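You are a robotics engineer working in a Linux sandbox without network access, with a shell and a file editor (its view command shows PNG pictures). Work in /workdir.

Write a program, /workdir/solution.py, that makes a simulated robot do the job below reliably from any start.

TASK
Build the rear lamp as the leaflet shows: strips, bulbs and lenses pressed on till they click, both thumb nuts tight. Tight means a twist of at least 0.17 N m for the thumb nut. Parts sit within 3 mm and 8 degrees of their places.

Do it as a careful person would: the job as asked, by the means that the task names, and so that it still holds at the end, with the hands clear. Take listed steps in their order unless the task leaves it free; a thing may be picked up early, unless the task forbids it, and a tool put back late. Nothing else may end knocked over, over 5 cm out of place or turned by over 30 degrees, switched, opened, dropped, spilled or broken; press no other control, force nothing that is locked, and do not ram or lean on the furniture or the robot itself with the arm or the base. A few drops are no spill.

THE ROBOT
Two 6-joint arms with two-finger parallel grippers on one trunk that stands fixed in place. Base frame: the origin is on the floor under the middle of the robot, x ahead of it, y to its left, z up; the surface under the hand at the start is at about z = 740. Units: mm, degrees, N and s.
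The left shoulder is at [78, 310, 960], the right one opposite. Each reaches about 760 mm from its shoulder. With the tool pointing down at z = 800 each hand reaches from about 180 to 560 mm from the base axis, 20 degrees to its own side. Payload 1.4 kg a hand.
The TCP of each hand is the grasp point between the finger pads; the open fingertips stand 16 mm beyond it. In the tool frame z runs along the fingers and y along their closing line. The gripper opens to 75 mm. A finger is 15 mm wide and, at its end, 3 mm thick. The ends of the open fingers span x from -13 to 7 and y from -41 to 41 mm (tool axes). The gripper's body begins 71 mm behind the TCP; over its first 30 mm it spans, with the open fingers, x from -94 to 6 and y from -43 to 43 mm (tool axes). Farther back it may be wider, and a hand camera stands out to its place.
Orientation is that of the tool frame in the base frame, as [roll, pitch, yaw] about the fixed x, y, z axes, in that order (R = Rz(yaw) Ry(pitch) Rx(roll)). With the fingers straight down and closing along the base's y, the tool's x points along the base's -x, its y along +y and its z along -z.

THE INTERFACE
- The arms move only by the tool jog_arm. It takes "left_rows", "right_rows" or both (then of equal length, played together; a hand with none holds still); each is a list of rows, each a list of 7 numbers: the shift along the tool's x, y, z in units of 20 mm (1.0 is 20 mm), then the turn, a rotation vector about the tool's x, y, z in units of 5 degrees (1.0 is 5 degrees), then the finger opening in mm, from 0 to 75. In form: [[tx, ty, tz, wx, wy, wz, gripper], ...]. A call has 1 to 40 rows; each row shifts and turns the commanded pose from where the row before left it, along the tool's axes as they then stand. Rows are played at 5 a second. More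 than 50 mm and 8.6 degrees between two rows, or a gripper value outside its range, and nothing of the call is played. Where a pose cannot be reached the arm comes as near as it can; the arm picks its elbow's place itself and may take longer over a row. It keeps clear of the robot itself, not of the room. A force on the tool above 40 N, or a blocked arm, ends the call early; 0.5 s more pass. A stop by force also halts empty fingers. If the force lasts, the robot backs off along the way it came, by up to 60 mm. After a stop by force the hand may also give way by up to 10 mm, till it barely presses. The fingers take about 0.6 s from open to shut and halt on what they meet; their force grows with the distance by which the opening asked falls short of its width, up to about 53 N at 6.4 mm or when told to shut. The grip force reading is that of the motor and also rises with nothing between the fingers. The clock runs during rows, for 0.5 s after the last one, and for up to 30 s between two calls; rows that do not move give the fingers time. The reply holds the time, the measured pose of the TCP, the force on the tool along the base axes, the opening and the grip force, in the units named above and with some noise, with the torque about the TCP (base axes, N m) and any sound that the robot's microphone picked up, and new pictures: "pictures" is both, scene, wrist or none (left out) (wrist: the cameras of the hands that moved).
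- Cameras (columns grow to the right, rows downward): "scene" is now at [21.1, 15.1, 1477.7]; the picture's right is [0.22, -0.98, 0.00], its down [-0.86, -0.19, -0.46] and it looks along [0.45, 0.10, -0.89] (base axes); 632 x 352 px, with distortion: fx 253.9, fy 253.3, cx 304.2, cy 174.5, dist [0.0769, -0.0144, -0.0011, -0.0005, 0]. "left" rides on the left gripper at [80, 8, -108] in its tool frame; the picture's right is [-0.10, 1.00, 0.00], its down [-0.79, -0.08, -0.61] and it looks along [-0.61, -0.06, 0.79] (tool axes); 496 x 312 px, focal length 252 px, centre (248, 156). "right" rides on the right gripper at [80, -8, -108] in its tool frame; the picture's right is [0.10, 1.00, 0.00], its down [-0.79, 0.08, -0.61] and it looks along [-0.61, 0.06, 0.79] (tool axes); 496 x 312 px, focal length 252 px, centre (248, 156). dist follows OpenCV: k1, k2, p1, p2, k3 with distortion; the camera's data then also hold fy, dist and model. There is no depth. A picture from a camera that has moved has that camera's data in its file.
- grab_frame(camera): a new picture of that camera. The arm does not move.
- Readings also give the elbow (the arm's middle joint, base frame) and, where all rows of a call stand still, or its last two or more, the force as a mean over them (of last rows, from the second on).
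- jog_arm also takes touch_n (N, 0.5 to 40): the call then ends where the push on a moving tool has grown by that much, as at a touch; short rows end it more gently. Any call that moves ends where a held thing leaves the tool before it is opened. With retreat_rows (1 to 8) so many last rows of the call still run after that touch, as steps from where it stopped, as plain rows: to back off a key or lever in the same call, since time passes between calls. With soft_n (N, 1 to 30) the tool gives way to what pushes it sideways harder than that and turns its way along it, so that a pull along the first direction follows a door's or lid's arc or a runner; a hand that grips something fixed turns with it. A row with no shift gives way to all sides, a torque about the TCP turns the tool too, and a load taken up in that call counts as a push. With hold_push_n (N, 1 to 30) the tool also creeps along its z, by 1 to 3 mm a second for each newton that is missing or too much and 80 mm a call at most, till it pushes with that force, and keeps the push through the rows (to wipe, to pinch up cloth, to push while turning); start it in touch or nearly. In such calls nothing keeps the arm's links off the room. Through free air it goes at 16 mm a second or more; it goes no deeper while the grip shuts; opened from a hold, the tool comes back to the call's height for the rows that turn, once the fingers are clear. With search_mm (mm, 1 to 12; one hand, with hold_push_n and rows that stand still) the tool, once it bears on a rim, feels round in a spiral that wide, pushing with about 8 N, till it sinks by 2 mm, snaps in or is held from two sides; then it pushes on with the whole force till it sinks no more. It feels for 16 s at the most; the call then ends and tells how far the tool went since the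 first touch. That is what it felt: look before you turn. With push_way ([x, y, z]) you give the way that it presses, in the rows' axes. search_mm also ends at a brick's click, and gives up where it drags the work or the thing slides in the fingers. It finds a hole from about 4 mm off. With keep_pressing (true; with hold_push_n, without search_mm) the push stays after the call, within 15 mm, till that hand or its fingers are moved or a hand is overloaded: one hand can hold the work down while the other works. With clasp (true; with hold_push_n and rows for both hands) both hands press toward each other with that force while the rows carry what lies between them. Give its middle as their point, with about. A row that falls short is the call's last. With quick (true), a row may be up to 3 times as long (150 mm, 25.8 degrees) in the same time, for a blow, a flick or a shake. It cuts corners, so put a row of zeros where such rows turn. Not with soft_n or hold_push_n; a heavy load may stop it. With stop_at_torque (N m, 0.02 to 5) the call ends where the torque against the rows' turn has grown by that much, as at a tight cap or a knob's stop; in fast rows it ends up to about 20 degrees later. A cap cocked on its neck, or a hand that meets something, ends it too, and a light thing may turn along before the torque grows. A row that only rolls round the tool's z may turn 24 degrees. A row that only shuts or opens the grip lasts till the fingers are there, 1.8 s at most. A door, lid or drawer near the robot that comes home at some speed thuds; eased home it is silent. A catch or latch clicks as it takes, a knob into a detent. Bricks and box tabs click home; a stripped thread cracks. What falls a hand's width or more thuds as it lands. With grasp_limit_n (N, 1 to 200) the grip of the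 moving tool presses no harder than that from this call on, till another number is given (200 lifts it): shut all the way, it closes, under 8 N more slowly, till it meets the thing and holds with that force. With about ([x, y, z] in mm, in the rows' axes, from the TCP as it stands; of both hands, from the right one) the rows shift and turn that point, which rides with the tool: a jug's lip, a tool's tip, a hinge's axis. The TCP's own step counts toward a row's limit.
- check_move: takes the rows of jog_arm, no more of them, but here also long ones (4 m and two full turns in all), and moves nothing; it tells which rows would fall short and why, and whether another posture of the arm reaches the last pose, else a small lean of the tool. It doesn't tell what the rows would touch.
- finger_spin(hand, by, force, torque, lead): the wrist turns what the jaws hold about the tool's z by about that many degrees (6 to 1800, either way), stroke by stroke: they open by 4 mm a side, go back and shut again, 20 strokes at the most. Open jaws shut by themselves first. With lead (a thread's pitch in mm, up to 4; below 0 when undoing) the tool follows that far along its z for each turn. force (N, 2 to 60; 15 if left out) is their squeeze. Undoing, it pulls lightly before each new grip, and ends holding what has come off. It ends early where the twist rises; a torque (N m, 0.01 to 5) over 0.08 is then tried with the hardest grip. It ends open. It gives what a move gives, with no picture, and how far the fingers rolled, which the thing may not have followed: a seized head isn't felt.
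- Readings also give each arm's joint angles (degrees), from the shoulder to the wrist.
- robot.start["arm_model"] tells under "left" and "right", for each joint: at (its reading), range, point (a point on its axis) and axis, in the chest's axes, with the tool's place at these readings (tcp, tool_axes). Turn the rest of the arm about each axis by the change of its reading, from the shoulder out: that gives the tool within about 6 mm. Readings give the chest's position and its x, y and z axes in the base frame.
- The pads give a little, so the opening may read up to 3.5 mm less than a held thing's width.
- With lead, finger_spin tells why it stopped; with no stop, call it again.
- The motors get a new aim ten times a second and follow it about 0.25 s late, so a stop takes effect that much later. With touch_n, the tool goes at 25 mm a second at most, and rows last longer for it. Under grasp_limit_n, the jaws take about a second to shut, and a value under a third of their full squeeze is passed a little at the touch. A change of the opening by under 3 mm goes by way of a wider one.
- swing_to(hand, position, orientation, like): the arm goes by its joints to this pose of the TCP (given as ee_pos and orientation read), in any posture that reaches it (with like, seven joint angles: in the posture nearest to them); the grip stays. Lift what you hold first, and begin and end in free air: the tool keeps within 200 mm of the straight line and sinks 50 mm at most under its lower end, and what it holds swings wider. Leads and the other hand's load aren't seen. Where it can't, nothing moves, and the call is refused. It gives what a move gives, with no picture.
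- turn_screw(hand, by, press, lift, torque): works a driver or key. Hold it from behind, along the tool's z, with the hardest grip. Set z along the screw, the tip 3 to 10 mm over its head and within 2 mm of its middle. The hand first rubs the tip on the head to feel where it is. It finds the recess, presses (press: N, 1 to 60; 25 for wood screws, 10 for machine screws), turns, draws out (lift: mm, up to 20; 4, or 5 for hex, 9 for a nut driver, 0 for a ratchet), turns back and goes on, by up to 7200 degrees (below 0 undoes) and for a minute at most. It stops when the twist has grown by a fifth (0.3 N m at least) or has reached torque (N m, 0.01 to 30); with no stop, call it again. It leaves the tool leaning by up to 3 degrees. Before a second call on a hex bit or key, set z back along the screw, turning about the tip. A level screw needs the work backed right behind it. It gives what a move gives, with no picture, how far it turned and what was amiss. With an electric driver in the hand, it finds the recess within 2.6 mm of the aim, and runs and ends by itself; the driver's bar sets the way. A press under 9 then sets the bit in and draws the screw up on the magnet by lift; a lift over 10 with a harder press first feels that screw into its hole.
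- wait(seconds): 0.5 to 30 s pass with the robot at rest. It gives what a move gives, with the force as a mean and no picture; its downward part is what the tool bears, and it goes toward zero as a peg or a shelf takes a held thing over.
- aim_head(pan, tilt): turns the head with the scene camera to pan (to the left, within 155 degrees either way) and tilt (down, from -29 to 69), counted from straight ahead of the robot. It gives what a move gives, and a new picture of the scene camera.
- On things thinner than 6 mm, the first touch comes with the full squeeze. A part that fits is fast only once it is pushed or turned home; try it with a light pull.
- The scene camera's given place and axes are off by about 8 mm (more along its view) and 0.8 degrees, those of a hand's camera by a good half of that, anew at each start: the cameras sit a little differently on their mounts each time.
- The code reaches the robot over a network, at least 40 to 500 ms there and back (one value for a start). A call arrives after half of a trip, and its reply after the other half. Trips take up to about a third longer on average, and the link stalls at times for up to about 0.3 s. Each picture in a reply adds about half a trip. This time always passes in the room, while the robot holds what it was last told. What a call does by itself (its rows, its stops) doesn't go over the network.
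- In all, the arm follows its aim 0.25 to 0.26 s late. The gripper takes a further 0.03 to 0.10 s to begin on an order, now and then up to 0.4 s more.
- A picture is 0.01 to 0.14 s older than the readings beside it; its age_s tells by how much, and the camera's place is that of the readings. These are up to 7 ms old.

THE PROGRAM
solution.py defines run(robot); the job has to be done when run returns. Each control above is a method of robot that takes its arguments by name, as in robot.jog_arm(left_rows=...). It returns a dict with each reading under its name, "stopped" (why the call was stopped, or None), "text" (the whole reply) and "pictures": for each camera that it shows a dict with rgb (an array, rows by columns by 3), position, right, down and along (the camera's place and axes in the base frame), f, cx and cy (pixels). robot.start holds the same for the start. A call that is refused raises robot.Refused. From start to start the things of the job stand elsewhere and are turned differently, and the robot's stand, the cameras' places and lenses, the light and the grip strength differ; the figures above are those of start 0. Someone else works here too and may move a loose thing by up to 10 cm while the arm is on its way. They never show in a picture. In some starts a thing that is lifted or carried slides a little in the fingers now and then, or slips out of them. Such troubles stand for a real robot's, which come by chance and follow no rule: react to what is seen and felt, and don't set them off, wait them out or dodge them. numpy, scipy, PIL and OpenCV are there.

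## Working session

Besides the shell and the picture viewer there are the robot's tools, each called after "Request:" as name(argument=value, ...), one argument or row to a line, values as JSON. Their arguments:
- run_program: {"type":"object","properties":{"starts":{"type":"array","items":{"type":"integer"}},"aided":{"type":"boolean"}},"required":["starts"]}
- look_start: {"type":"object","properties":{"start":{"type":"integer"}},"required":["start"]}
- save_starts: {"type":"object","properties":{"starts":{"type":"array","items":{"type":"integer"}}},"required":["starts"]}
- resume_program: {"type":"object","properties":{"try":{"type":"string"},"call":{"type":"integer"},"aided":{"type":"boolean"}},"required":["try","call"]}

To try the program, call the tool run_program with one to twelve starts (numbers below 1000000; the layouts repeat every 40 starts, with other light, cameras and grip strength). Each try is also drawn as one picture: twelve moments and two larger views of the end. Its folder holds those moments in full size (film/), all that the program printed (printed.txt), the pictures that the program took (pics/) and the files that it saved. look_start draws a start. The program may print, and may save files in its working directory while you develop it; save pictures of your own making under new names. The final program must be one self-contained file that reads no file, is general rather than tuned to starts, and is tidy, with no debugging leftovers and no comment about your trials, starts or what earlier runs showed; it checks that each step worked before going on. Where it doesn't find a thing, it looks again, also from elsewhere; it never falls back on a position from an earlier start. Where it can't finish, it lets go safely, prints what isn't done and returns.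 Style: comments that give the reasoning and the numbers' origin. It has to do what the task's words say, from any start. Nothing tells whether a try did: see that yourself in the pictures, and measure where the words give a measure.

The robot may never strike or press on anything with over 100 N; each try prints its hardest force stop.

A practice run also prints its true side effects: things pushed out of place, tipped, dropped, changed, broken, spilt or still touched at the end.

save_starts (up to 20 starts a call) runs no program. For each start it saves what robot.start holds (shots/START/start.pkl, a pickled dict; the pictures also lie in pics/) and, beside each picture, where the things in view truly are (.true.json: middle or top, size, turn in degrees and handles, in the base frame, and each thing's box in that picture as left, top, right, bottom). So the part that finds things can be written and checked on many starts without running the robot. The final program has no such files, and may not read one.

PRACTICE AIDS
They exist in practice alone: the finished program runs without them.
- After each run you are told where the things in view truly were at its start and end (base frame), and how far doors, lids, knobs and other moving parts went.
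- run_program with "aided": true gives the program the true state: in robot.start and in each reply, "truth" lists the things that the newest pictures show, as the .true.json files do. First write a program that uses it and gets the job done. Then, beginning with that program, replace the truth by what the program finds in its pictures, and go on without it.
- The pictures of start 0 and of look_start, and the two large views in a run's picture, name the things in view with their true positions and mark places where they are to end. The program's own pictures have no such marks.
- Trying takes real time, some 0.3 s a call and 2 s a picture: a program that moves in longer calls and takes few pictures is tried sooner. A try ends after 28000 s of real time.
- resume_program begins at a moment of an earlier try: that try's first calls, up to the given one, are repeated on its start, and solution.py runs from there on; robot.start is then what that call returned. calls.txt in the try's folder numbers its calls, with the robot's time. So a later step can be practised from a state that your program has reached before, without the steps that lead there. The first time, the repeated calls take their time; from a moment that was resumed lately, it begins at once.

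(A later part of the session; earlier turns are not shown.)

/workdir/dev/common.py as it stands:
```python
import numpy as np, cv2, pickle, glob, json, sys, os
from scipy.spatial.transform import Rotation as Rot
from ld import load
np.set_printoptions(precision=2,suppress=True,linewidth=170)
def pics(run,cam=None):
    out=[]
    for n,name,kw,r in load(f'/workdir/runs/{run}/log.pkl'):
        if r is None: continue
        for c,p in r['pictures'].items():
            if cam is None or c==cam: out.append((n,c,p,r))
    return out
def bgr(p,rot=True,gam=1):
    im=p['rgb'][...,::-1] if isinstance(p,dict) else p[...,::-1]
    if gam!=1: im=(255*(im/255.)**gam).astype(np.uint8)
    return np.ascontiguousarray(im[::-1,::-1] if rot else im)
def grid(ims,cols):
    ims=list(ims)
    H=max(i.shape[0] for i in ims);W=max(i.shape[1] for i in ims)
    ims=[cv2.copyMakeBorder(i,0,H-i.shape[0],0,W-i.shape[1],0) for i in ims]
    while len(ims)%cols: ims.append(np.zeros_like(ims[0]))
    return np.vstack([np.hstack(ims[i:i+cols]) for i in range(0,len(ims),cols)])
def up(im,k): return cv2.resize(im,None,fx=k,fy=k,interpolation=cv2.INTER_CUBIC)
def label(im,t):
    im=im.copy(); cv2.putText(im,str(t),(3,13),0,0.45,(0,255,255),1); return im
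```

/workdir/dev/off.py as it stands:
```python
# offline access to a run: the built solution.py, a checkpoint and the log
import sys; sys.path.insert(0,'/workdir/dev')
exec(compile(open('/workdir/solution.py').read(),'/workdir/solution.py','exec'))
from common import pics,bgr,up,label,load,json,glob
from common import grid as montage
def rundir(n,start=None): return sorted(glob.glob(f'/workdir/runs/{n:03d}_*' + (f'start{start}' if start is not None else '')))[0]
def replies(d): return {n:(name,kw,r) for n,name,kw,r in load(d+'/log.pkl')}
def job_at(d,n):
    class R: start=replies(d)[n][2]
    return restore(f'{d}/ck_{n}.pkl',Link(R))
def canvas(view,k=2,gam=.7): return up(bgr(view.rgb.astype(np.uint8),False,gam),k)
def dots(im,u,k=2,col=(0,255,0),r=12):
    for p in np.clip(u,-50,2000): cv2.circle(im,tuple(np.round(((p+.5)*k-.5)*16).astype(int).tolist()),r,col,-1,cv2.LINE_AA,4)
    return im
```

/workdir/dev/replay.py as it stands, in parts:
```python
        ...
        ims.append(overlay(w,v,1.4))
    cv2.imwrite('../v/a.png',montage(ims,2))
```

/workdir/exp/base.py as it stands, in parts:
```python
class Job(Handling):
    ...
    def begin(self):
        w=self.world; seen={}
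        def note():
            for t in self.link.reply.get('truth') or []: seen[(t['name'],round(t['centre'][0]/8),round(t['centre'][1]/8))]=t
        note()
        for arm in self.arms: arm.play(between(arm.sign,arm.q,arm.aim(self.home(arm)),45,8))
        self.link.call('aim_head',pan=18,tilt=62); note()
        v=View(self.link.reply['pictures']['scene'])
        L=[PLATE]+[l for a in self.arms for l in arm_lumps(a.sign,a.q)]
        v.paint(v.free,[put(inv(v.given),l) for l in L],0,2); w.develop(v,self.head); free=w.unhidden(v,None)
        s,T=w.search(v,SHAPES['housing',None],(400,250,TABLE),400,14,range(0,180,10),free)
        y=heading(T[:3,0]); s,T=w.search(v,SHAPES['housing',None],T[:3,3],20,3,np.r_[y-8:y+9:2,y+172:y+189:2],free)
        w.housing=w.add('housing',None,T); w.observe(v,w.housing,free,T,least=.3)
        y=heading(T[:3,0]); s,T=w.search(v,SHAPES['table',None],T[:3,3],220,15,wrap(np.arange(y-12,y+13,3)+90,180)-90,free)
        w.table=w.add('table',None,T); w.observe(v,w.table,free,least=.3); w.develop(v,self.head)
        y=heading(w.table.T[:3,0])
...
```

```bash
cd /workdir && grep -v jog_arm runs/011_start0/trace.txt | cut -c1-120 | head -120 | awk '{$1=$1};1' | sed 's/ \+/ /g' | head -100; cd dev; python - <<'E'
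from off import *
R=replies(rundir(11))
ims=[label(up(bgr(r['pictures']['left'],True,.7),1.2),n) for n,(a,kw,r) in R.items() if n>35 and 'left' in r['pictures']]
cv2.imwrite('../v/a.png',montage(ims[1:13],3))
E
```

```text
35 obs l housing n148 sh0.96 d2.4 [-0.2 -0.2 -0.7 -0. 0. -0. ]
35 obs l strip n40 sh0.93 d0.7 [ 0.1 0. 0.1 -0. -0. 0. ]
36 settle [0.36 0.17 0.08] [-0.02 0.1 -0.1 ]
37 settle [0.36 0.17 0.08] [-0.02 0.1 -0.1 ]
38 settle [-0.75 0.36 -0.8 ] [ 0.01 -0.2 -0.2 ]
39 settle [0.16 0.08 0.2 ] [ 0.01 -0.2 0.1 ]
43 obs l housing n237 sh0.96 d1.6 [ 0.4 0.3 -0.5 0. -0.1 0.1]
43 obs l strip n0 sh0.00 d0.0 [0. 0. 0. 0. 0. 0.]
43 plan cup -0.58 0
44 obs l housing n68 sh0.76 d0.9 [ 0.1 -0.5 -0.7 -0.1 0.1 0.1]
44 obs l cup n72 sh0.76 d1.0 [ 1.2 -2.2 0.5 0.1 -0. -0. ]
45 obs l housing n70 sh0.78 d2.7 [ 1.1 -0.4 -0.5 -0.1 0.2 0.1]
45 obs l cup n72 sh0.76 d2.8 [ 0.6 -0.6 0.3 0.1 -0. -0.1]
46 settle [-0.49 0.29 -0.87] [-0.03 0.33 0.09]
48 obs l cup n63 sh0.85 d1.3 [ 0. -0.4 1.8 0.1 0. -0. ]
48 in hand [ 0.03 -0.6 2.56 0.32 0.14 -0.22]
49 obs l housing n184 sh0.95 d1.5 [ 0.7 -0.6 0.3 -0. -0. -0.1]
49 obs l cup n62 sh0.92 d0.6 [-0.1 0.1 -0.1 0.3 0.1 -0. ]
50 obs l housing n160 sh0.94 d2.3 [-0.6 0.2 -0.1 -0. 0. 0.2]
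50 obs l cup n62 sh0.65 d0.5 [-0. 0.1 -0.1 0.1 -0. -0. ]
50 CHECKPOINT cup over
51 settle [ 0.98 -0.15 -0.02] [ 0.07 -0.16 0.37]
52 settle [-0.23 0.04 -1.11] [ 0.06 -0.06 -0.03]
56 obs l housing n175 sh0.96 d2.3 [ 0.8 -0.6 1.3 -0. -0.1 -0.1]
56 obs l cup n0 sh0.00 d0.0 [0. 0. 0. 0. 0. 0.]
56 CHECKPOINT cup on
56 plan orange bulb -0.64 0
57 obs l housing n0 sh0.00 d0.0 [0. 0. 0. 0. 0. 0.]
57 obs l orange bulb n30 sh1.00 d0.8 [-1.3 1. 0.6 -0. 0. 0. ]
58 obs l housing n0 sh0.00 d0.0 [0. 0. 0. 0. 0. 0.]
58 obs l orange bulb n30 sh1.00 d1.1 [ 0.3 -0.6 0.2 -0. -0.1 0. ]
59 settle [0.57 0.48 0.77] [0.07 0.1 0.26]
61 obs l orange bulb n14 sh1.00 d1.6 [-0.3 0.9 2.2 0. 0. 0. ]
61 in hand [-0.44 1.79 1.72 0.28 -0.25 0.28]
62 obs l housing n154 sh0.98 d0.9 [ 0.7 -0.5 0.3 -0. -0.1 -0. ]
62 obs l orange bulb n13 sh1.00 d1.0 [ 0. -0.1 0.4 -0.1 -0.1 0. ]
63 obs l housing n126 sh0.97 d1.1 [ 0.4 -0.2 -0.2 -0. -0. -0. ]
63 obs l orange bulb n13 sh1.00 d0.4 [-0. -0. 0.1 -0.1 -0. 0. ]
63 CHECKPOINT bulb over
64 settle [-1.14 -1.04 -0.94] [ 0.14 0.13 -0.25]
65 settle [-0.06 0.57 0.16] [0.25 0.03 0.05]
66 settle [0.45 0.36 0.65] [ 0.07 -0.29 0.14]
67 settle [ 0.75 0.43 -0.39] [-0.15 0. -0.25]
68 settle [-1.78 -0.11 -0.91] [-0.36 0.08 0.24]
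71 obs l housing n124 sh0.89 d1.0 [ 0.1 0.3 0.1 0.2 0. -0.2]
71 obs l orange bulb n13 sh1.00 d0.5 [ 0.1 -0. 0.2 0. 0. -0. ]
72 settle [0.47 1.36 1.29] [-0.1 -0.45 -0.27]
73 settle [0.91 1.49 0.14] [-0.33 -0.07 0.03]
74 settle [-1.42 0.22 -1.13] [-0.15 0.14 0.03]
75 settle [-0.23 -0.65 0.43] [ 0.27 -0.12 0.04]
76 settle [0.78 0.16 1.22] [ 0.27 -0.12 -0.06]
79 obs l housing n127 sh0.90 d0.9 [-0. -0.3 -0.3 0. -0. -0.2]
79 obs l orange bulb n13 sh1.00 d0.4 [ 0. -0. 0.1 -0. -0. -0. ]
80 settle [ 1.27 -0.12 1.73] [ 0.14 -0.67 -0.22]
81 settle [0.03 0.95 0.28] [-0.01 -0.08 -0.01]
82 settle [-0.08 -0.07 -0.02] [-0.01 -0.09 0.19]
84 obs l housing n128 sh0.90 d0.9 [-0.2 0. 0.1 0. 0. 0.1]
84 obs l orange bulb n13 sh1.00 d0.4 [ 0. -0. 0.1 -0. -0. 0. ]
85 settle [1.33 0.2 1.76] [-0.1 -0.11 -0.63]
86 settle [-0. 0.88 0.84] [-0.21 -0.04 0.47]
87 settle [-1.15 -0.69 -0.52] [ 0.08 0.2 -0.03]
88 settle [0.94 0.31 0.99] [ 0.2 -0.1 -0.03]
89 settle [0.48 0.02 0.65] [-0.2 -0.13 -0.04]
92 obs l housing n123 sh0.98 d0.7 [-0. -0.3 0.2 -0. -0. 0. ]
92 obs l orange bulb n13 sh1.00 d0.2 [-0. -0. -0. -0.1 -0. -0. ]
93 settle [-0. 1.43 0.33] [-0.07 -0.01 0.18]
94 settle [-0.07 -1.02 0.45] [ 0.03 0. -0.12]
95 settle [ 0.89 -0.69 1.05] [ 0.04 -0.09 -0.22]
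96 settle [-1.25 0.46 -1.35] [0.03 0.09 0.18]
97 settle [ 0.66 -0.32 0.55] [ 0.04 -0.1 0.28]
100 obs l housing n132 sh0.96 d0.8 [-0.2 -0.2 0.1 -0. 0. 0.1]
100 obs l orange bulb n13 sh1.00 d0.3 [-0. -0. -0. -0. -0. 0.]
101 settle [0.5 0.53 0.34] [-0.47 0.14 0.13]
102 settle [-0.91 0.36 -0.38] [-0.13 -0.24 0.13]
103 settle [ 1.11 -0.2 0.16] [ 0.26 -0.2 -0.27]
104 settle [0.43 0.28 0.43] [ 0.14 0.09 -0.26]
105 settle [-0.22 -0.7 -0.48] [0.04 0.08 0.14]
108 obs l housing n126 sh0.93 d1.4 [ 0.6 0.2 0.4 0.1 -0.1 -0.1]
108 obs l orange bulb n13 sh1.00 d0.5 [ 0. -0. 0.1 -0. -0. -0. ]
109 settle [-0.19 0.72 2. ] [-0.22 -0.03 -0.72]
110 settle [-0.21 0.82 -0.08] [ 0.08 -0.02 0.08]
111 settle [-0.02 -0.19 -0.38] [ 0.08 -0.02 0.28]
113 obs l housing n123 sh0.98 d0.3 [-0.1 0. 0. 0. 0. 0. ]
113 obs l orange bulb n13 sh1.00 d0.3 [-0. -0. -0. -0. -0. 0.]
114 settle [ 0.67 -0.28 0.73] [ 0.04 -0.06 -0.04]
115 settle [-0.02 0.22 0.94] [ 0.04 -0.06 -0.04]
117 obs l housing n125 sh0.96 d1.2 [ 0.6 -0.3 0.2 -0.1 -0.1 0. ]
117 obs l orange bulb n13 sh1.00 d0.2 [-0. -0. -0. -0.1 -0. -0. ]
118 settle [-0.47 0.64 0.39] [0.12 0.01 0.07]
119 settle [-0.27 0.65 0.19] [0.12 0.01 0.07]
120 settle [ 1.25 -1.22 0.66] [-0.07 -0.1 -0.13]
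121 settle [-0.22 -0.09 -0.55] [-0.18 -0. -0.23]
123 obs l housing n125 sh0.94 d0.6 [-0.3 0.1 -0.1 0. 0.1 -0. ]
123 obs l orange bulb n13 sh1.00 d0.4 [ 0. -0. 0.1 -0. -0. -0. ]
124 settle [0.13 0.77 2.18] [ 0.18 0.01 -0.05]
125 settle [ 0.06 -0.76 1.07] [0.17 0.11 0.15]
126 settle [-0.05 -0.15 -1.91] [ 0.11 -0.29 0.15]
128 obs l housing n132 sh0.97 d3.6 [-1.4 0.2 -0.2 0. 0.2 0.1]
128 obs l orange bulb n13 sh1.00 d0.2 [-0. -0. -0. -0. -0. -0.]
128 obs l housing n127 sh0.96 d0.7 [-0.1 0.1 -0. -0. 0. 0.1]
```

View /workdir/v/a.png

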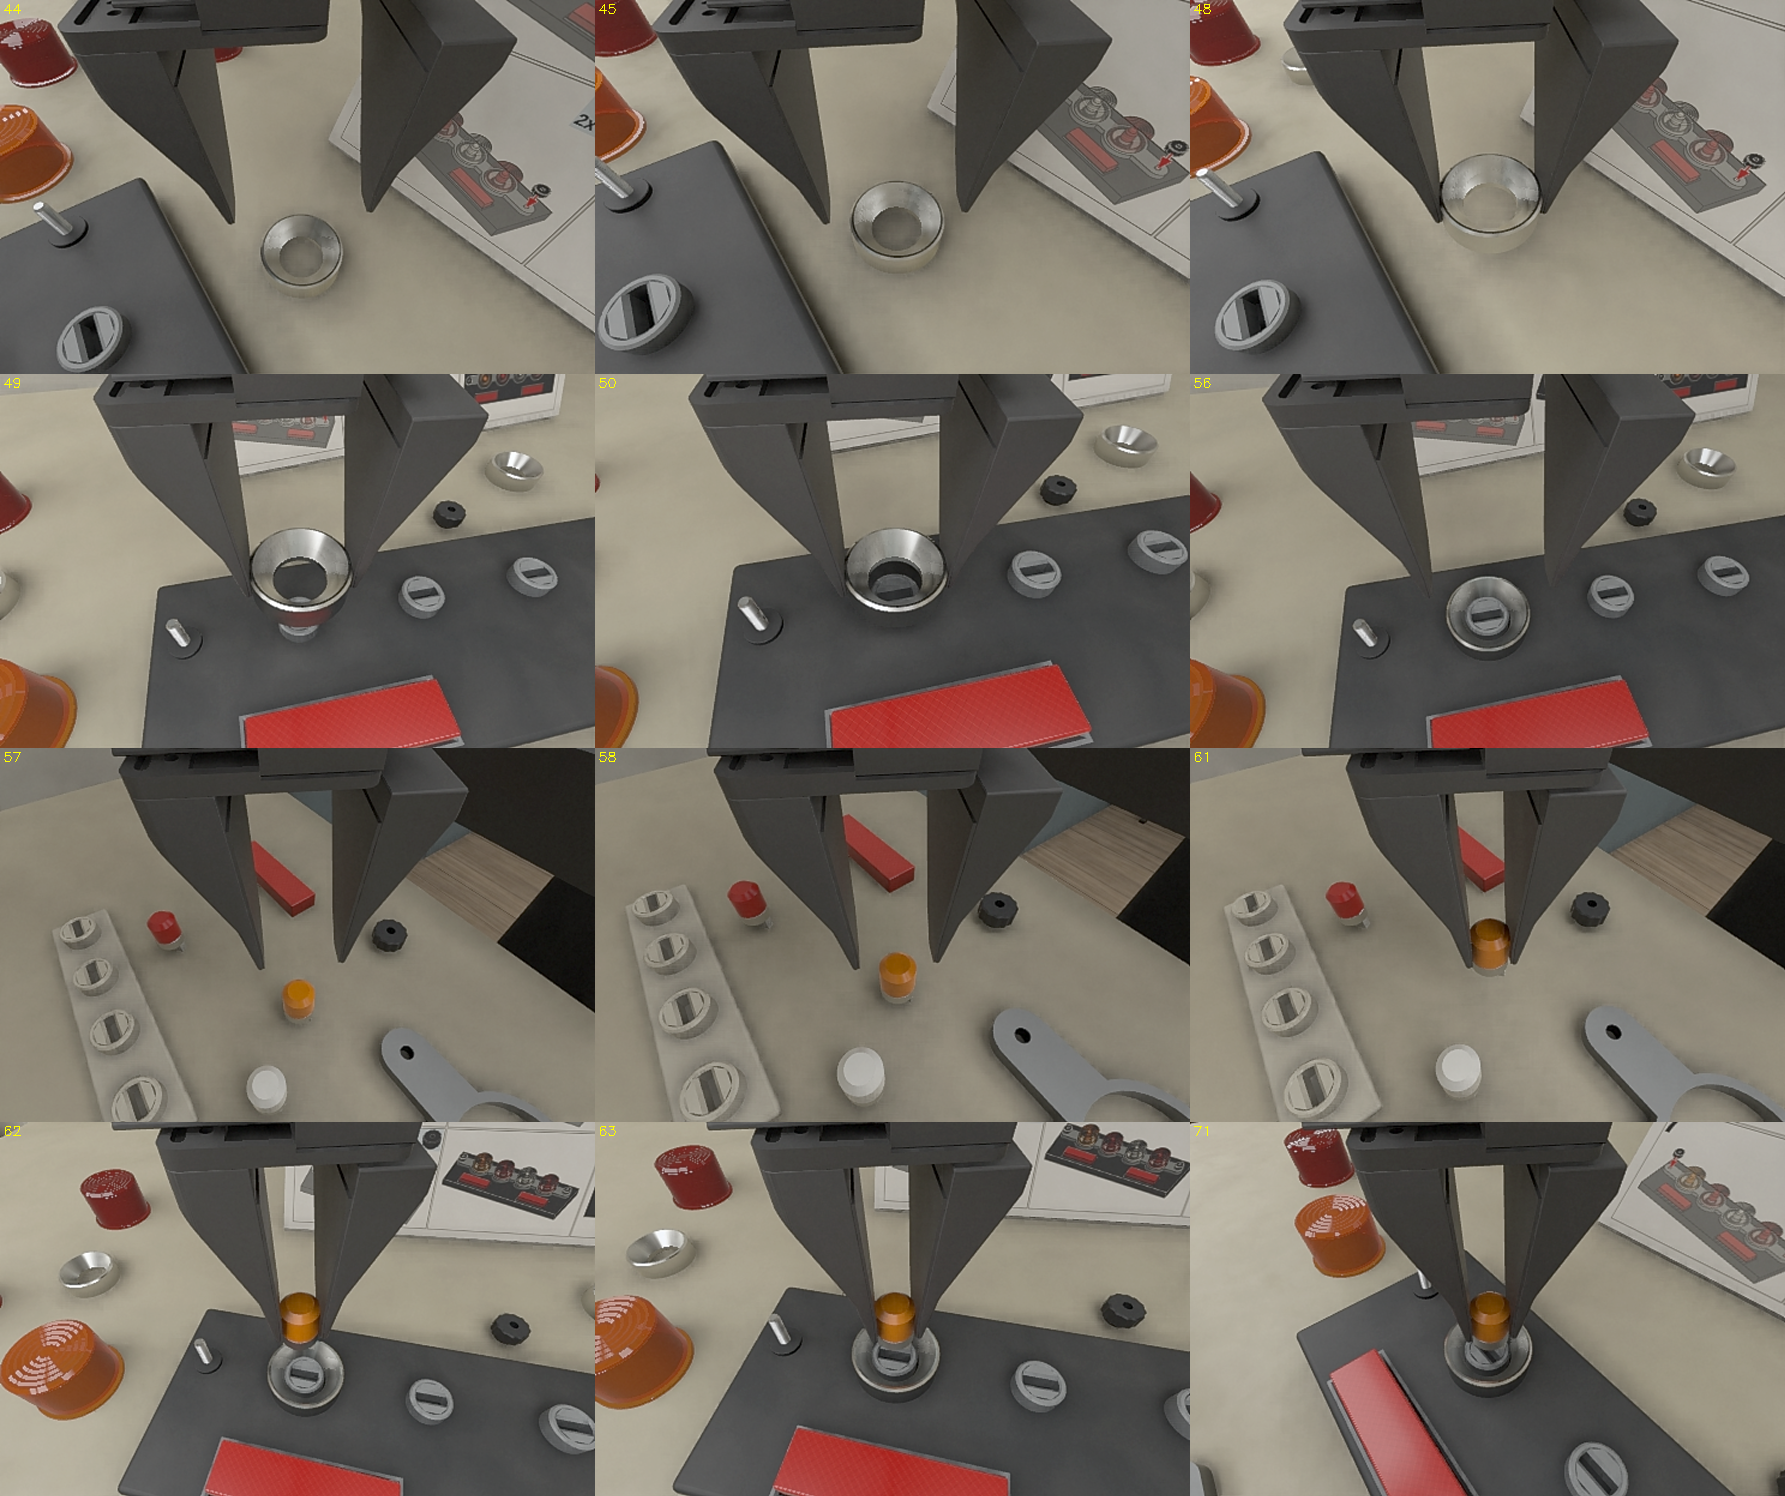

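```bash
cd /workdir; wc -l src/* exp/* dev/*; cat src/00_head* src/10_geometry* src/20_shapes* src/25_parts*
```

```text
        7 src/00_head.py
      136 src/10_geometry.py
       90 src/20_shapes.py
      211 src/25_parts.py
      184 src/30_vision.py
      128 src/40_filter.py
       86 src/50_world.py
       95 src/55_room.py
      125 src/60_arm.py
       72 src/70_handling.py
       92 exp/base.py
       11 exp/e1.py
       17 exp/e2.py
       62 dev/arm0.py
   660812 dev/ba.pkl
       34 dev/ba.py
   660814 dev/ba2.pkl
       34 dev/ba2.py
       33 dev/base0.py
        6 dev/build.py
       27 dev/bundle.py
       31 dev/cal1.py
      818 dev/cal6.pkl
       24 dev/common.py
       25 dev/cu.py
       32 dev/cu2.py
       12 dev/devhead.py
       33 dev/devtail.py
       32 dev/fing.py
        3 dev/fing0.pkl
        8 dev/fing1.pkl
       59 dev/fing2.py
      111 dev/geo0.py
       11 dev/hM.pkl
       18 dev/hM2.pkl
       14 dev/kin0.py
        9 dev/ld.py
       15 dev/logwrap.py
       16 dev/mont.py
      210 dev/obs6.pkl
       14 dev/off.py
       15 dev/ortho.py
       16 dev/reach.py
       34 dev/replay.py
       12 dev/sol.py
       14 dev/t1.py
       24 dev/t10.py
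       20 dev/t11.py
       20 dev/t12.py
        8 dev/t13.py
       22 dev/t14.py
       40 dev/t15.py
        8 dev/t16.py
       23 dev/t17.py
       28 dev/t18.py
       24 dev/t18h.py
       20 dev/t19.py
       15 dev/t2.py
        9 dev/t20.py
       20 dev/t21.py
       31 dev/t22.py
       39 dev/t23.py
        8 dev/t24.py
       22 dev/t3.py
       26 dev/t4.py
       16 dev/t5.py
       13 dev/t6.py
       13 dev/t7.py
       15 dev/t8.py
       15 dev/t9.py
  1325141 total
"""Builds the rear lamp: strips, reflector cups, bulbs, lenses, bezel, thumb nuts.

Lengths are in mm, angles in degrees, forces in N; a pose is a 4 x 4 matrix.
"""
import cv2
import numpy as np


# ---------------------------------------------------------------- geometry

UP = np.array([0., 0., 1.])
DOWN = np.diag([-1., 1., -1.])      # tool axes with the fingers straight down
norm = np.linalg.norm


def rot(vector):
    return cv2.Rodrigues(np.radians(np.asarray(vector, float)))[0]


def pose(point=(0, 0, 0), turn=(0, 0, 0)):
    T = np.eye(4)
    T[:3, :3] = turn if np.ndim(turn) == 2 else rot(turn)
    T[:3, 3] = point
    return T


def inv(T):
    return pose(-T[:3, 3] @ T[:3, :3], T[:3, :3].T)


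def put(T, points):
    return np.asarray(points, float) @ T[:3, :3].T + T[:3, 3]


def step(x):
    return pose(x[:3], x[3:6])


def gap(A, B):
    """The step (shift, rotation vector) that leads from pose A to pose B, in A's axes."""
    D = inv(A) @ B
    w = np.array([D[2, 1] - D[1, 2], D[0, 2] - D[2, 0], D[1, 0] - D[0, 1]]) / 2
    angle = np.degrees(np.arctan2(norm(w), (np.trace(D) - 2) / 2))
    return np.concatenate([D[:3, 3], w * angle / max(norm(w), 1e-12)])


def spin(yaw):
    return pose(turn=(0, 0, yaw))


def shifted(T, by):
    return pose(by) @ T


def raised(T, by):
    return shifted(T, (0, 0, by))


def heading(vector):
    return np.degrees(np.arctan2(vector[1], vector[0]))


def along(yaw):
    return np.array([np.cos(np.radians(yaw)), np.sin(np.radians(yaw)), 0.])


def wrap(angle, period=360):
    return (angle + period / 2) % period - period / 2


def lean(T):
    """Angle between a pose's z axis and the vertical."""
    return np.degrees(np.arccos(np.clip(T[2, 2], -1, 1)))


def apart(A, B):
    return norm(A[:2, 3] - B[:2, 3])


def tool_pose(point, yaw=0, tilt=0):
    """Fingers down, closing line level; tilt swings the fingertips forward, towards yaw."""
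    return pose(point, rot((0, 0, yaw)) @ rot((0, -tilt, 0)) @ DOWN)


def slopes(function, size, h=0.01):
    """Jacobian of a function of a vector, at zero."""
    f0 = function(np.zeros(size))
    return np.stack([(function(h * e) - f0) / h for e in np.eye(size)], -1)


# ---------------------------------------------------------------- kinematics
# Axes, link lengths and ranges are those of robot.start["arm_model"]. sign is +1 for the
# left arm and -1 for the right. The joints: turret, shoulder, elbow, wrist pitch, yaw, roll.

JOINT_LOW = np.array([-148., -88., 2., -88., 2., -118.])
JOINT_HIGH = np.array([173., 118., 175., 88., 178., 118.])
UPPER_ARM, FOREARM, FOREARM_BEND = 264., np.hypot(245, 60), np.degrees(np.arctan2(60, 245))
WRIST_LINK = 74.
WRIST_IN_TOOL = np.array([-44., 0., -166.3])


def shoulder(sign):
    return np.array([60., 300. * sign, 960.])


def chain(sign, q):
    """Poses of shoulder, elbow, wrist pitch joint, wrist centre and tool."""
    frames = [pose(shoulder(sign), (0, 0, -sign * q[0])) @ pose((20, 0, 0), (0, q[1], 0))]
    for link in (pose((0, 0, UPPER_ARM), (0, q[2] - 90, 0)),
                 pose((245, 0, 60), (0, q[3] - 90, 0)),
                 pose((0, 0, -WRIST_LINK), rot((sign * (q[4] - 90), 0, 0)) @ rot((0, 0, sign * q[5]))),
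                 pose(WRIST_IN_TOOL, DOWN)):
        frames.append(frames[-1] @ link)
    return frames


def forward(sign, q):
    return chain(sign, q)[-1]


def joints(sign, T):
    """Joint angles for a tool pose; beyond reach the elbow comes out past its range."""
    wrist = put(T, WRIST_IN_TOOL) - shoulder(sign)
    turret = heading(wrist)
    Q = rot((0, 0, -turret)) @ T[:3, :3] @ DOWN
    pitch = np.arctan2(Q[0, 2], Q[2, 2])
    r = norm(wrist[:2]) + WRIST_LINK * np.sin(pitch) - 20
    z = wrist[2] + WRIST_LINK * np.cos(pitch)
    d = np.hypot(r, z)
    at_shoulder, at_elbow = np.degrees(np.arccos(np.clip(
        [(UPPER_ARM ** 2 + d * d - FOREARM ** 2) / (2 * UPPER_ARM * d),
         (UPPER_ARM ** 2 + FOREARM ** 2 - d * d) / (2 * UPPER_ARM * FOREARM)], -1, 1)))
    upper = 90 - heading((r, z)) - at_shoulder
    elbow = 180 + FOREARM_BEND - at_elbow
    return np.array([-sign * turret, upper, elbow, wrap(np.degrees(pitch) - upper - elbow + 180),
                     90 - sign * np.degrees(np.arcsin(np.clip(Q[1, 2], -1, 1))),
                     sign * heading((Q[1, 1], Q[1, 0]))])


def joint_room(q):
    """Degrees left to the nearest joint limit; the elbow also has to stay bent by 20."""
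    return min((q - JOINT_LOW).min(), (JOINT_HIGH - q).min(), q[2] - FOREARM_BEND - 17)


# ---------------------------------------------------------------- shapes
# All sizes were measured in pictures of the hand cameras. A part's origin is the middle
# of its underside.

# Which way the colour changes from outside an edge to inside it (red, green, blue).
ANY, REDDER = (0, 0, 0), (.77, -.45, -.45)
LIGHTER, DARKER = (.58, .58, .58), (-.58, -.58, -.58)


def circle(r, z, count=16, at=(0, 0), start=0., stop=360.):
    a = np.radians(start + (np.arange(count) + .5) * (stop - start) / count)
    return np.c_[at[0] + r * np.cos(a), at[1] + r * np.sin(a), np.full(count, float(z))]


def grid(xs, ys, zs):
    return np.array(np.meshgrid(xs, ys, zs), float).reshape(3, -1).T


def solid(bottom, top, half=(0, 0), radius=0., at=(0, 0), bore=-1e3):
    """An upright block with rounded corners: a box, a cylinder or, with a bore, a ring."""
    return [*at, (bottom + top) / 2, *half, (top - bottom) / 2, radius, bore]


class Shape:
    """What a camera sees of a thing.

    An edge is a row of: point, the normals of the two faces that meet there, the change
    of colour across it, whether it also shows while both faces are in view (then the
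    second one counts as inside), and how far it can be trusted.
    """

    def __init__(self):
        self.edges = np.zeros((0, 14))
        self.lumps = []     # convex point sets; they hide what lies behind them
        self.drums = []     # (radius, bottom, top) about the z axis: hide the thing's own edges
        self.probes = []    # (points, {tint: weight}): colours expected in and around it
        self.solids = []    # what the arms must keep clear of, see solid()

    def add(self, points, first, second, change, crease=False, trust=1.):
        columns = [np.broadcast_to(c, (len(points), 3)) for c in (points, first, second, change)]
        flags = np.broadcast_to((crease, trust), (len(points), 2))
        self.edges = np.vstack([self.edges, np.c_[(*columns, flags)]])

    def turned(self, profile, change, at=(0, 0), count=32, creases=(), sides=()):
        """A body of revolution; the profile's (radius, z) run with the material on the left."""
        profile = np.array(profile, float)
        d = np.diff(profile, axis=0)
        normals = np.c_[d[:, 1], -d[:, 0]] / norm(d, axis=1)[:, None]
        for i in range(1, len(profile) - 1):
            first, second = (circle(*n, count) for n in normals[i - 1:i + 1])
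            self.add(circle(*profile[i], count, at), first, second, change, i in creases)
        for i in sides:     # a round wall shows its outline on one of many lines
            facets = circle(*normals[i], 72)
            lines = max(2, round(norm(d[i]) / 4))
            for share in (np.arange(lines) + .5) / lines:
                self.add(circle(*(profile[i] + share * d[i]), 72, at, 2.5, 362.5),
                         facets, np.roll(facets, -1, 0), change)

    def boxed(self, half, profile, change, at=(0, 0), spacing=4., trim=2.):
        """A rectangular body; the profile's (offset from the rectangle, z) run upwards."""
        profile = np.array(profile, float)
        d = np.diff(profile, axis=0)
        normals = np.c_[d[:, 1], -d[:, 0]] / norm(d, axis=1)[:, None]
        for side in range(4):
            out, run = along(90 * side), along(90 * side + 90)
            length = half[1 - side % 2] - trim
            row = np.linspace(-length, length, int(2 * length / spacing) + 2)[:, None] * run
            for i in range(1, len(profile) - 1):
                middle = out * (half[side % 2] + profile[i, 0]) + (*at, profile[i, 1])
                first, second = (out * n[0] + UP * n[1] for n in normals[i - 1:i + 1])
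                self.add(middle + row, first, second, change)

    def keep(self, test):
        self.edges = self.edges[test(*self.edges[:, :3].T)]

    def visible(self, eye):
        """The edges that make an outline as seen from this point."""
        edges = self.edges
        ray = eye - edges[:, :3]
        first, second = (ray * edges[:, 3:6]).sum(1), (ray * edges[:, 6:9]).sum(1)
        edges = edges[(first * second < 0) | ((edges[:, 12] > 0) & (first > 0) & (second > 0))]
        for radius, bottom, top in self.drums:
            point, ray = edges[:, :3], eye - edges[:, :3]
            enter, leave = (np.maximum(z - point[:, 2], 0) / ray[:, 2] for z in (bottom, top))
            nearest = -(point[:, :2] * ray[:, :2]).sum(1) / (ray[:, :2] ** 2).sum(1)
            passes = point[:, :2] + np.clip(nearest, enter, leave)[:, None] * ray[:, :2]
            edges = edges[(norm(passes, axis=1) > radius - .3) | (point[:, 2] > top - .1)]
        return edges


TABLE = 740.            # given with the task; the filter absorbs what it is off by
TABLE_HALF = np.array([650., 350.])
# The leaflet leans back from its foot line, its x axis; it is read from the side of -y.
LEAFLET_HALF = np.array([210., 148.5])
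LEAFLET_FACE = pose(turn=(60, 0, 0)) @ pose((0, LEAFLET_HALF[1], 0))
DECK = 24.              # top of the housing above the table
SOCKETS = [(u, 18) for u in (-111, -37, 37, 111)]     # in the housing's frame, TURN to FOG
FRAMES = [(u, -41) for u in (-100, 100)]
STUDS = [(u, 18) for u in (-175, 175)]
LIGHTS = ["orange", "red", "white", "red"]              # the leaflet's colours, TURN to FOG


def surround(r, bottom, top, margin):
    """Points just outside the outline of an upright cylinder whose x axis faces the camera."""
    return np.vstack([circle(r + margin, top, 8, start=80, stop=280),
                      circle(r + margin, bottom, 8, start=-100, stop=100)])


def drum(r, bottom, top, at=(0, 0)):
    return np.vstack([circle(r, bottom, 16, at), circle(r, top, 16, at)])


def rim(half, z, count=10):
    """Points along a rectangle."""
    return np.vstack([grid(np.linspace(-half[0], half[0], count), (-half[1], half[1]), [z]),
                      grid((-half[0], half[0]), np.linspace(-half[1], half[1], count // 2), [z])])


def bulb_shape(colour):
    shape = Shape()
    shape.turned([(0, 17), (8.65, 17), (8.65, 30.6), (5.5, 34), (0, 34)],
                 ANY if colour == "white" else REDDER, count=24, sides=[1, 2])
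    shape.lumps = [drum(9, 2, 34)]
    shape.solids = [solid(0, 34, radius=9)]
    shape.probes = [(np.vstack([circle(5.5, z, 6) for z in (20, 26, 31)]), {colour: 1}),
                    (surround(9, 12, 33, 4), {colour: -1})]
    return shape


def lens_shape(colour):
    shape = Shape()
    shape.turned([(0, 0), (28.7, 0), (28.7, 3.2), (26, 3.2), (26, 36.6), (21.7, 40), (0, 40)],
                 ANY if colour == "white" else REDDER, count=48, sides=[3])
    shape.drums = [(25.8, 0, 36.6)]
    shape.lumps = [np.vstack([circle(29, 0), circle(27, 39)])]
    shape.solids = [solid(0, 40, radius=26), solid(0, 3.2, radius=28.7)]
    shape.probes = [(np.vstack([circle(21, 38, 12), circle(10, 38, 4), circle(22, 8, 8)]), {colour: 1}),
                    (surround(27, 0, 39, 6), {colour: -1})]
    return shape


def cup_shape():
    shape = Shape()
    shape.turned([(0, 0), (21.7, 0), (21.5, 15), (0, 15)], ANY, count=40)
    shape.edges[:40, 13] = .3       # its side mirrors the table
    shape.add(circle(12.4, 4.3, 32), -circle(1, 0, 32), circle(-.3, .95, 32), ANY, True)
    shape.lumps = [drum(21.5, 0, 15)]
    shape.solids = [solid(0, 15, radius=21.5, bore=19), solid(0, 9, radius=21.5, bore=13)]
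    shape.probes = [(np.vstack([circle(19.5, 14, 14), circle(16, 8, 10, start=70, stop=290)]),
                     {"table": -.6, "white": .4}),
                    (surround(21.5, -3, 15, 6), {"table": .6, "white": -.4})]
    return shape


def nut_shape():
    shape = Shape()
    shape.turned([(0, 4.9), (11.2, 4.9), (11.2, 15), (0, 15)], DARKER, count=24, sides=[1])
    shape.add(circle(2.8, 15, 12), -circle(1, 0, 12), UP, LIGHTER, True)
    shape.lumps = [drum(11.5, 0, 15)]
    shape.solids = [solid(0, 15, radius=11.5)]
    shape.probes = [(np.vstack([circle(8, 14, 8), circle(8, 8, 8)]), {"dark": 1}),
                    (surround(11.5, 4, 15, 4), {"dark": -1})]
    return shape


def strip_shape():
    shape = Shape()
    shape.boxed((45, 12), [(-1, 0), (0, 0), (0, 12), (-1, 12)], REDDER)
    for x, y in grid((-1, 1), (-1, 1), [0])[:, :2]:
        shape.add(grid([45 * x], [12 * y], (3, 6, 9)), (x, 0, 0), (0, y, 0), REDDER)
    shape.lumps = [grid((-45, 45), (-12, 12), (0, 13))]
    shape.solids = [solid(0, 14, (45, 12))]
    shape.probes = [(rim((41, 8), 7), {"red": 1}), (rim((55, 22), 7), {"red": -1})]
    return shape


def bezel_shape():
    shape = Shape()
    rings = [(u, 0) for u, _ in SOCKETS]
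    for at in rings:
        shape.turned([(0, 0), (32, 0), (32, 8.6), (0, 8.6)], ANY, at, 40)
    shape.keep(lambda x, y, z: abs(y) > 17)
    for radius, count, at in [(27.2, 40, at) for at in rings] + [(3.55, 10, (u, 0)) for u, _ in STUDS]:
        shape.add(circle(radius, 8.6, count, at), -circle(1, 0, count), UP, ANY, True)
    for side in (-1, 1):    # the webs
        row = grid([-170, -162, -154, -146, -76, -72, -2, 2, 72, 76, 146, 154, 162, 170], [14 * side], [0])
        shape.add(row, -UP, (0, side, 0), ANY)
        shape.add(row + 8.6 * UP, (0, side, 0), UP, ANY)
    webs = [((u, 0), (10, 14)) for u in (-74, 0, 74)] + [((u, 0), (25, 14)) for u in (-163, 163)]
    shape.lumps = [grid((u - a, u + a), (-b, b), (0, 9)) for (u, _), (a, b) in webs] + [
        np.vstack([circle(r, z, 3, at, start, start + 65) for r in (27, 32) for z in (0, 9)])
        for at in rings for start in range(0, 360, 45)]
    shape.solids = [solid(0, 9, radius=32, at=at, bore=27) for at in rings] + [
        solid(0, 9, half, at=at) for at, half in webs]
    full = [circle(29.6, 7, 8, at) for at in rings] + [grid((-165, -150, -74, 0, 74, 150, 165), (-7, 7), [7])]
    clear = [circle(14, 4, 4, at) for at in rings] + [
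        grid((-165, -74, 0, 74, 165), (-30, 30), [4]), grid((-200, 200), (-5, 5), [4])]
    shape.probes = [(np.vstack(full), {"grey": 1}), (np.vstack(clear), {"grey": -1})]
    return shape


def housing_shape():
    shape = Shape()
    shape.boxed((194.4, 61), [(-9, DECK - 22), (0, DECK - 22), (0, DECK - 2.3), (-2.3, DECK), (-9, DECK)],
                DARKER, spacing=7, trim=8)
    shape.edges[:, 13] = .1     # the rounded, glossy sides give a poor outline
    for u, v in SOCKETS:
        shape.turned([(0, DECK), (11.8, DECK), (11.8, DECK + 9.6), (0, DECK + 9.6)], LIGHTER, (u, v))
        shape.edges[-64:-32, 13] = .3
        for side in (-1, 1):    # the slot
            shape.add(grid(u + np.linspace(-6, 6, 6), [v + 2.7 * side], [DECK + 8.5]),
                      (0, -side, 0), UP, LIGHTER, True)
    top = DECK + 4.5
    for at in FRAMES:           # only their top edges are sharp
        shape.boxed((48.7, 15.75), [(0, DECK), (0, top), (-1, top)], LIGHTER, at)
        shape.boxed((46.1, 13.15), [(1, top), (0, top), (0, DECK)], LIGHTER, at)
    shape.lumps = [grid((-195, 195), (-62, 62), (0, DECK))]
    shape.solids = [solid(0, DECK, (195, 62))] + [solid(0, DECK + 10, radius=12, at=at) for at in SOCKETS] + [
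        solid(0, top, (49, 16), at=at) for at in FRAMES] + [solid(0, 49, radius=3, at=at) for at in STUDS]
    shape.probes = [(rim((186, 54), DECK - 3, 20), {"dark": .8}),
                    (rim((212, 80), DECK / 2, 20), {"dark": -.8}),
                    (np.vstack([circle(7, DECK + 8, 4, at) for at in SOCKETS]), {"white": .2})]
    return shape


def rack_shape():
    shape = Shape()
    shape.boxed((75, 17), [(-1, 0), (0, 0), (0, 5), (-1, 5)], ANY)
    shape.lumps = [grid((-75, 75), (-17, 17), (0, 10))]
    shape.solids = [solid(0, 14, (75, 17))]
    shape.probes = [(rim((70, 12), 5, 14), {"white": 1}), (rim((85, 27), 2, 14), {"white": -1})]
    return shape


def table_shape():
    shape = Shape()
    shape.boxed(TABLE_HALF, [(-9, -25), (0, -25), (0, 0), (-9, 0)], ANY, spacing=25)
    shape.keep(lambda x, y, z: z > -1)
    # Walls stand a little beyond the table's back and sides.
    shape.solids = [solid(-50, 0, TABLE_HALF), solid(0, 999, (999, 100), at=(0, TABLE_HALF[1] + 140))] + [
        solid(0, 999, (100, 999), at=(side * (TABLE_HALF[0] + 150), 0)) for side in (-1, 1)]
    shape.probes = [(rim(TABLE_HALF - 22, 0, 24), {"table": 1}), (rim(TABLE_HALF + 22, 0, 24), {"table": -1})]
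    return shape


def leaflet_shape():
    shape = Shape()
    shape.boxed(LEAFLET_HALF, [(-9, -1), (0, -1), (0, 0), (-9, 0)], LIGHTER, spacing=10)
    shape.edges = shape.edges[shape.edges[:, 2] == 0]
    shape.edges[:, 12] = 1
    shape.edges[:, :3] = put(LEAFLET_FACE, shape.edges[:, :3])
    for columns in (slice(3, 6), slice(6, 9)):
        shape.edges[:, columns] = shape.edges[:, columns] @ LEAFLET_FACE[:3, :3].T
    shape.lumps = [put(LEAFLET_FACE, rim(LEAFLET_HALF + 8, 0))]
    shape.solids = [solid(0, z + 20, (215, 80 - z * .289), at=(0, 75 + z * .289)) for z in range(0, 260, 20)]
    inside, outside = (put(LEAFLET_FACE, rim(LEAFLET_HALF + d, 0, 16)) for d in (-12, 14))
    shape.probes = [(inside, {"white": 1}), (outside[outside[:, 2] < 150], {"white": -1})]
    return shape


SHAPES = {("table", None): table_shape(), ("leaflet", None): leaflet_shape(),
          ("cup", None): cup_shape(), ("nut", None): nut_shape(), ("strip", None): strip_shape(),
          ("bezel", None): bezel_shape(), ("housing", None): housing_shape(), ("rack", None): rack_shape(),
          **{("bulb", c): bulb_shape(c) for c in LIGHTS}, **{("lens", c): lens_shape(c) for c in LIGHTS}}
ROUND = ("bulb", "lens", "cup", "nut")

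# A finger's outline as the hand camera sees it, in the tool's frame: x, thickness, z.
FINGER = np.array([(6.7, 24.9, -53.3), (6.7, 7.4, -11.9), (6.5, 2.6, 16), (5.9, .1, 15.8),
                   (-4.4, .1, 15.9), (-17.3, .1, 1.5), (-47, 2.1, -31)])


def finger_shape(opening, eye):
    shape = Shape()
    for side in (-1, 1):
        corners = (FINGER + (0, opening / 2, 0)) * (1, side, 1)
        for a, b in zip(corners, corners[1:]):
            count = int(np.clip(norm(b - a) / 3, 2, 12))
            out = side * np.cross(b - a, eye - a)
            sight = np.cross(out, b - a)
            out, sight = out / norm(out), sight / norm(sight)
            shape.add(a + (np.arange(count)[:, None] + .5) / count * (b - a), out + sight, out - sight, DARKER)
        base = grid((-60, 7), (side * opening / 2, side * (opening / 2 + 26)), [-72])
        shape.lumps += [corners[1:], np.vstack([corners[[0, 1, 5, 6]], base])]
    shape.lumps.append(grid((-94, 8), (-78, 78), (-63, -80)))
    return shape


# The plate that the arms stand on hangs over the table's front edge.
PLATE = grid((-150, 148), (-405, 405), (880, 894))


def arm_lumps(sign, q):
    """Convex bodies around an arm's links, for what it hides."""
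    frames = chain(sign, q)
    knots = [shoulder(sign) - 50 * UP] + [f[:3, 3] for f in frames[:4]] + [put(frames[4], (-44, 0, -80))]
    ball = np.vstack([np.eye(3), -np.eye(3), grid((-1, 1), (-1, 1), (-1, 1)) / 1.73]) * 62
    return [np.vstack([a + ball, b + ball]) for a, b in zip(knots, knots[1:])] + [
        put(frames[4], grid((-94, 10), (-65, 65), (-100, 16))),
        put(frames[4], grid((-20, 108), (-25, 25), (-140, -95)))]
```

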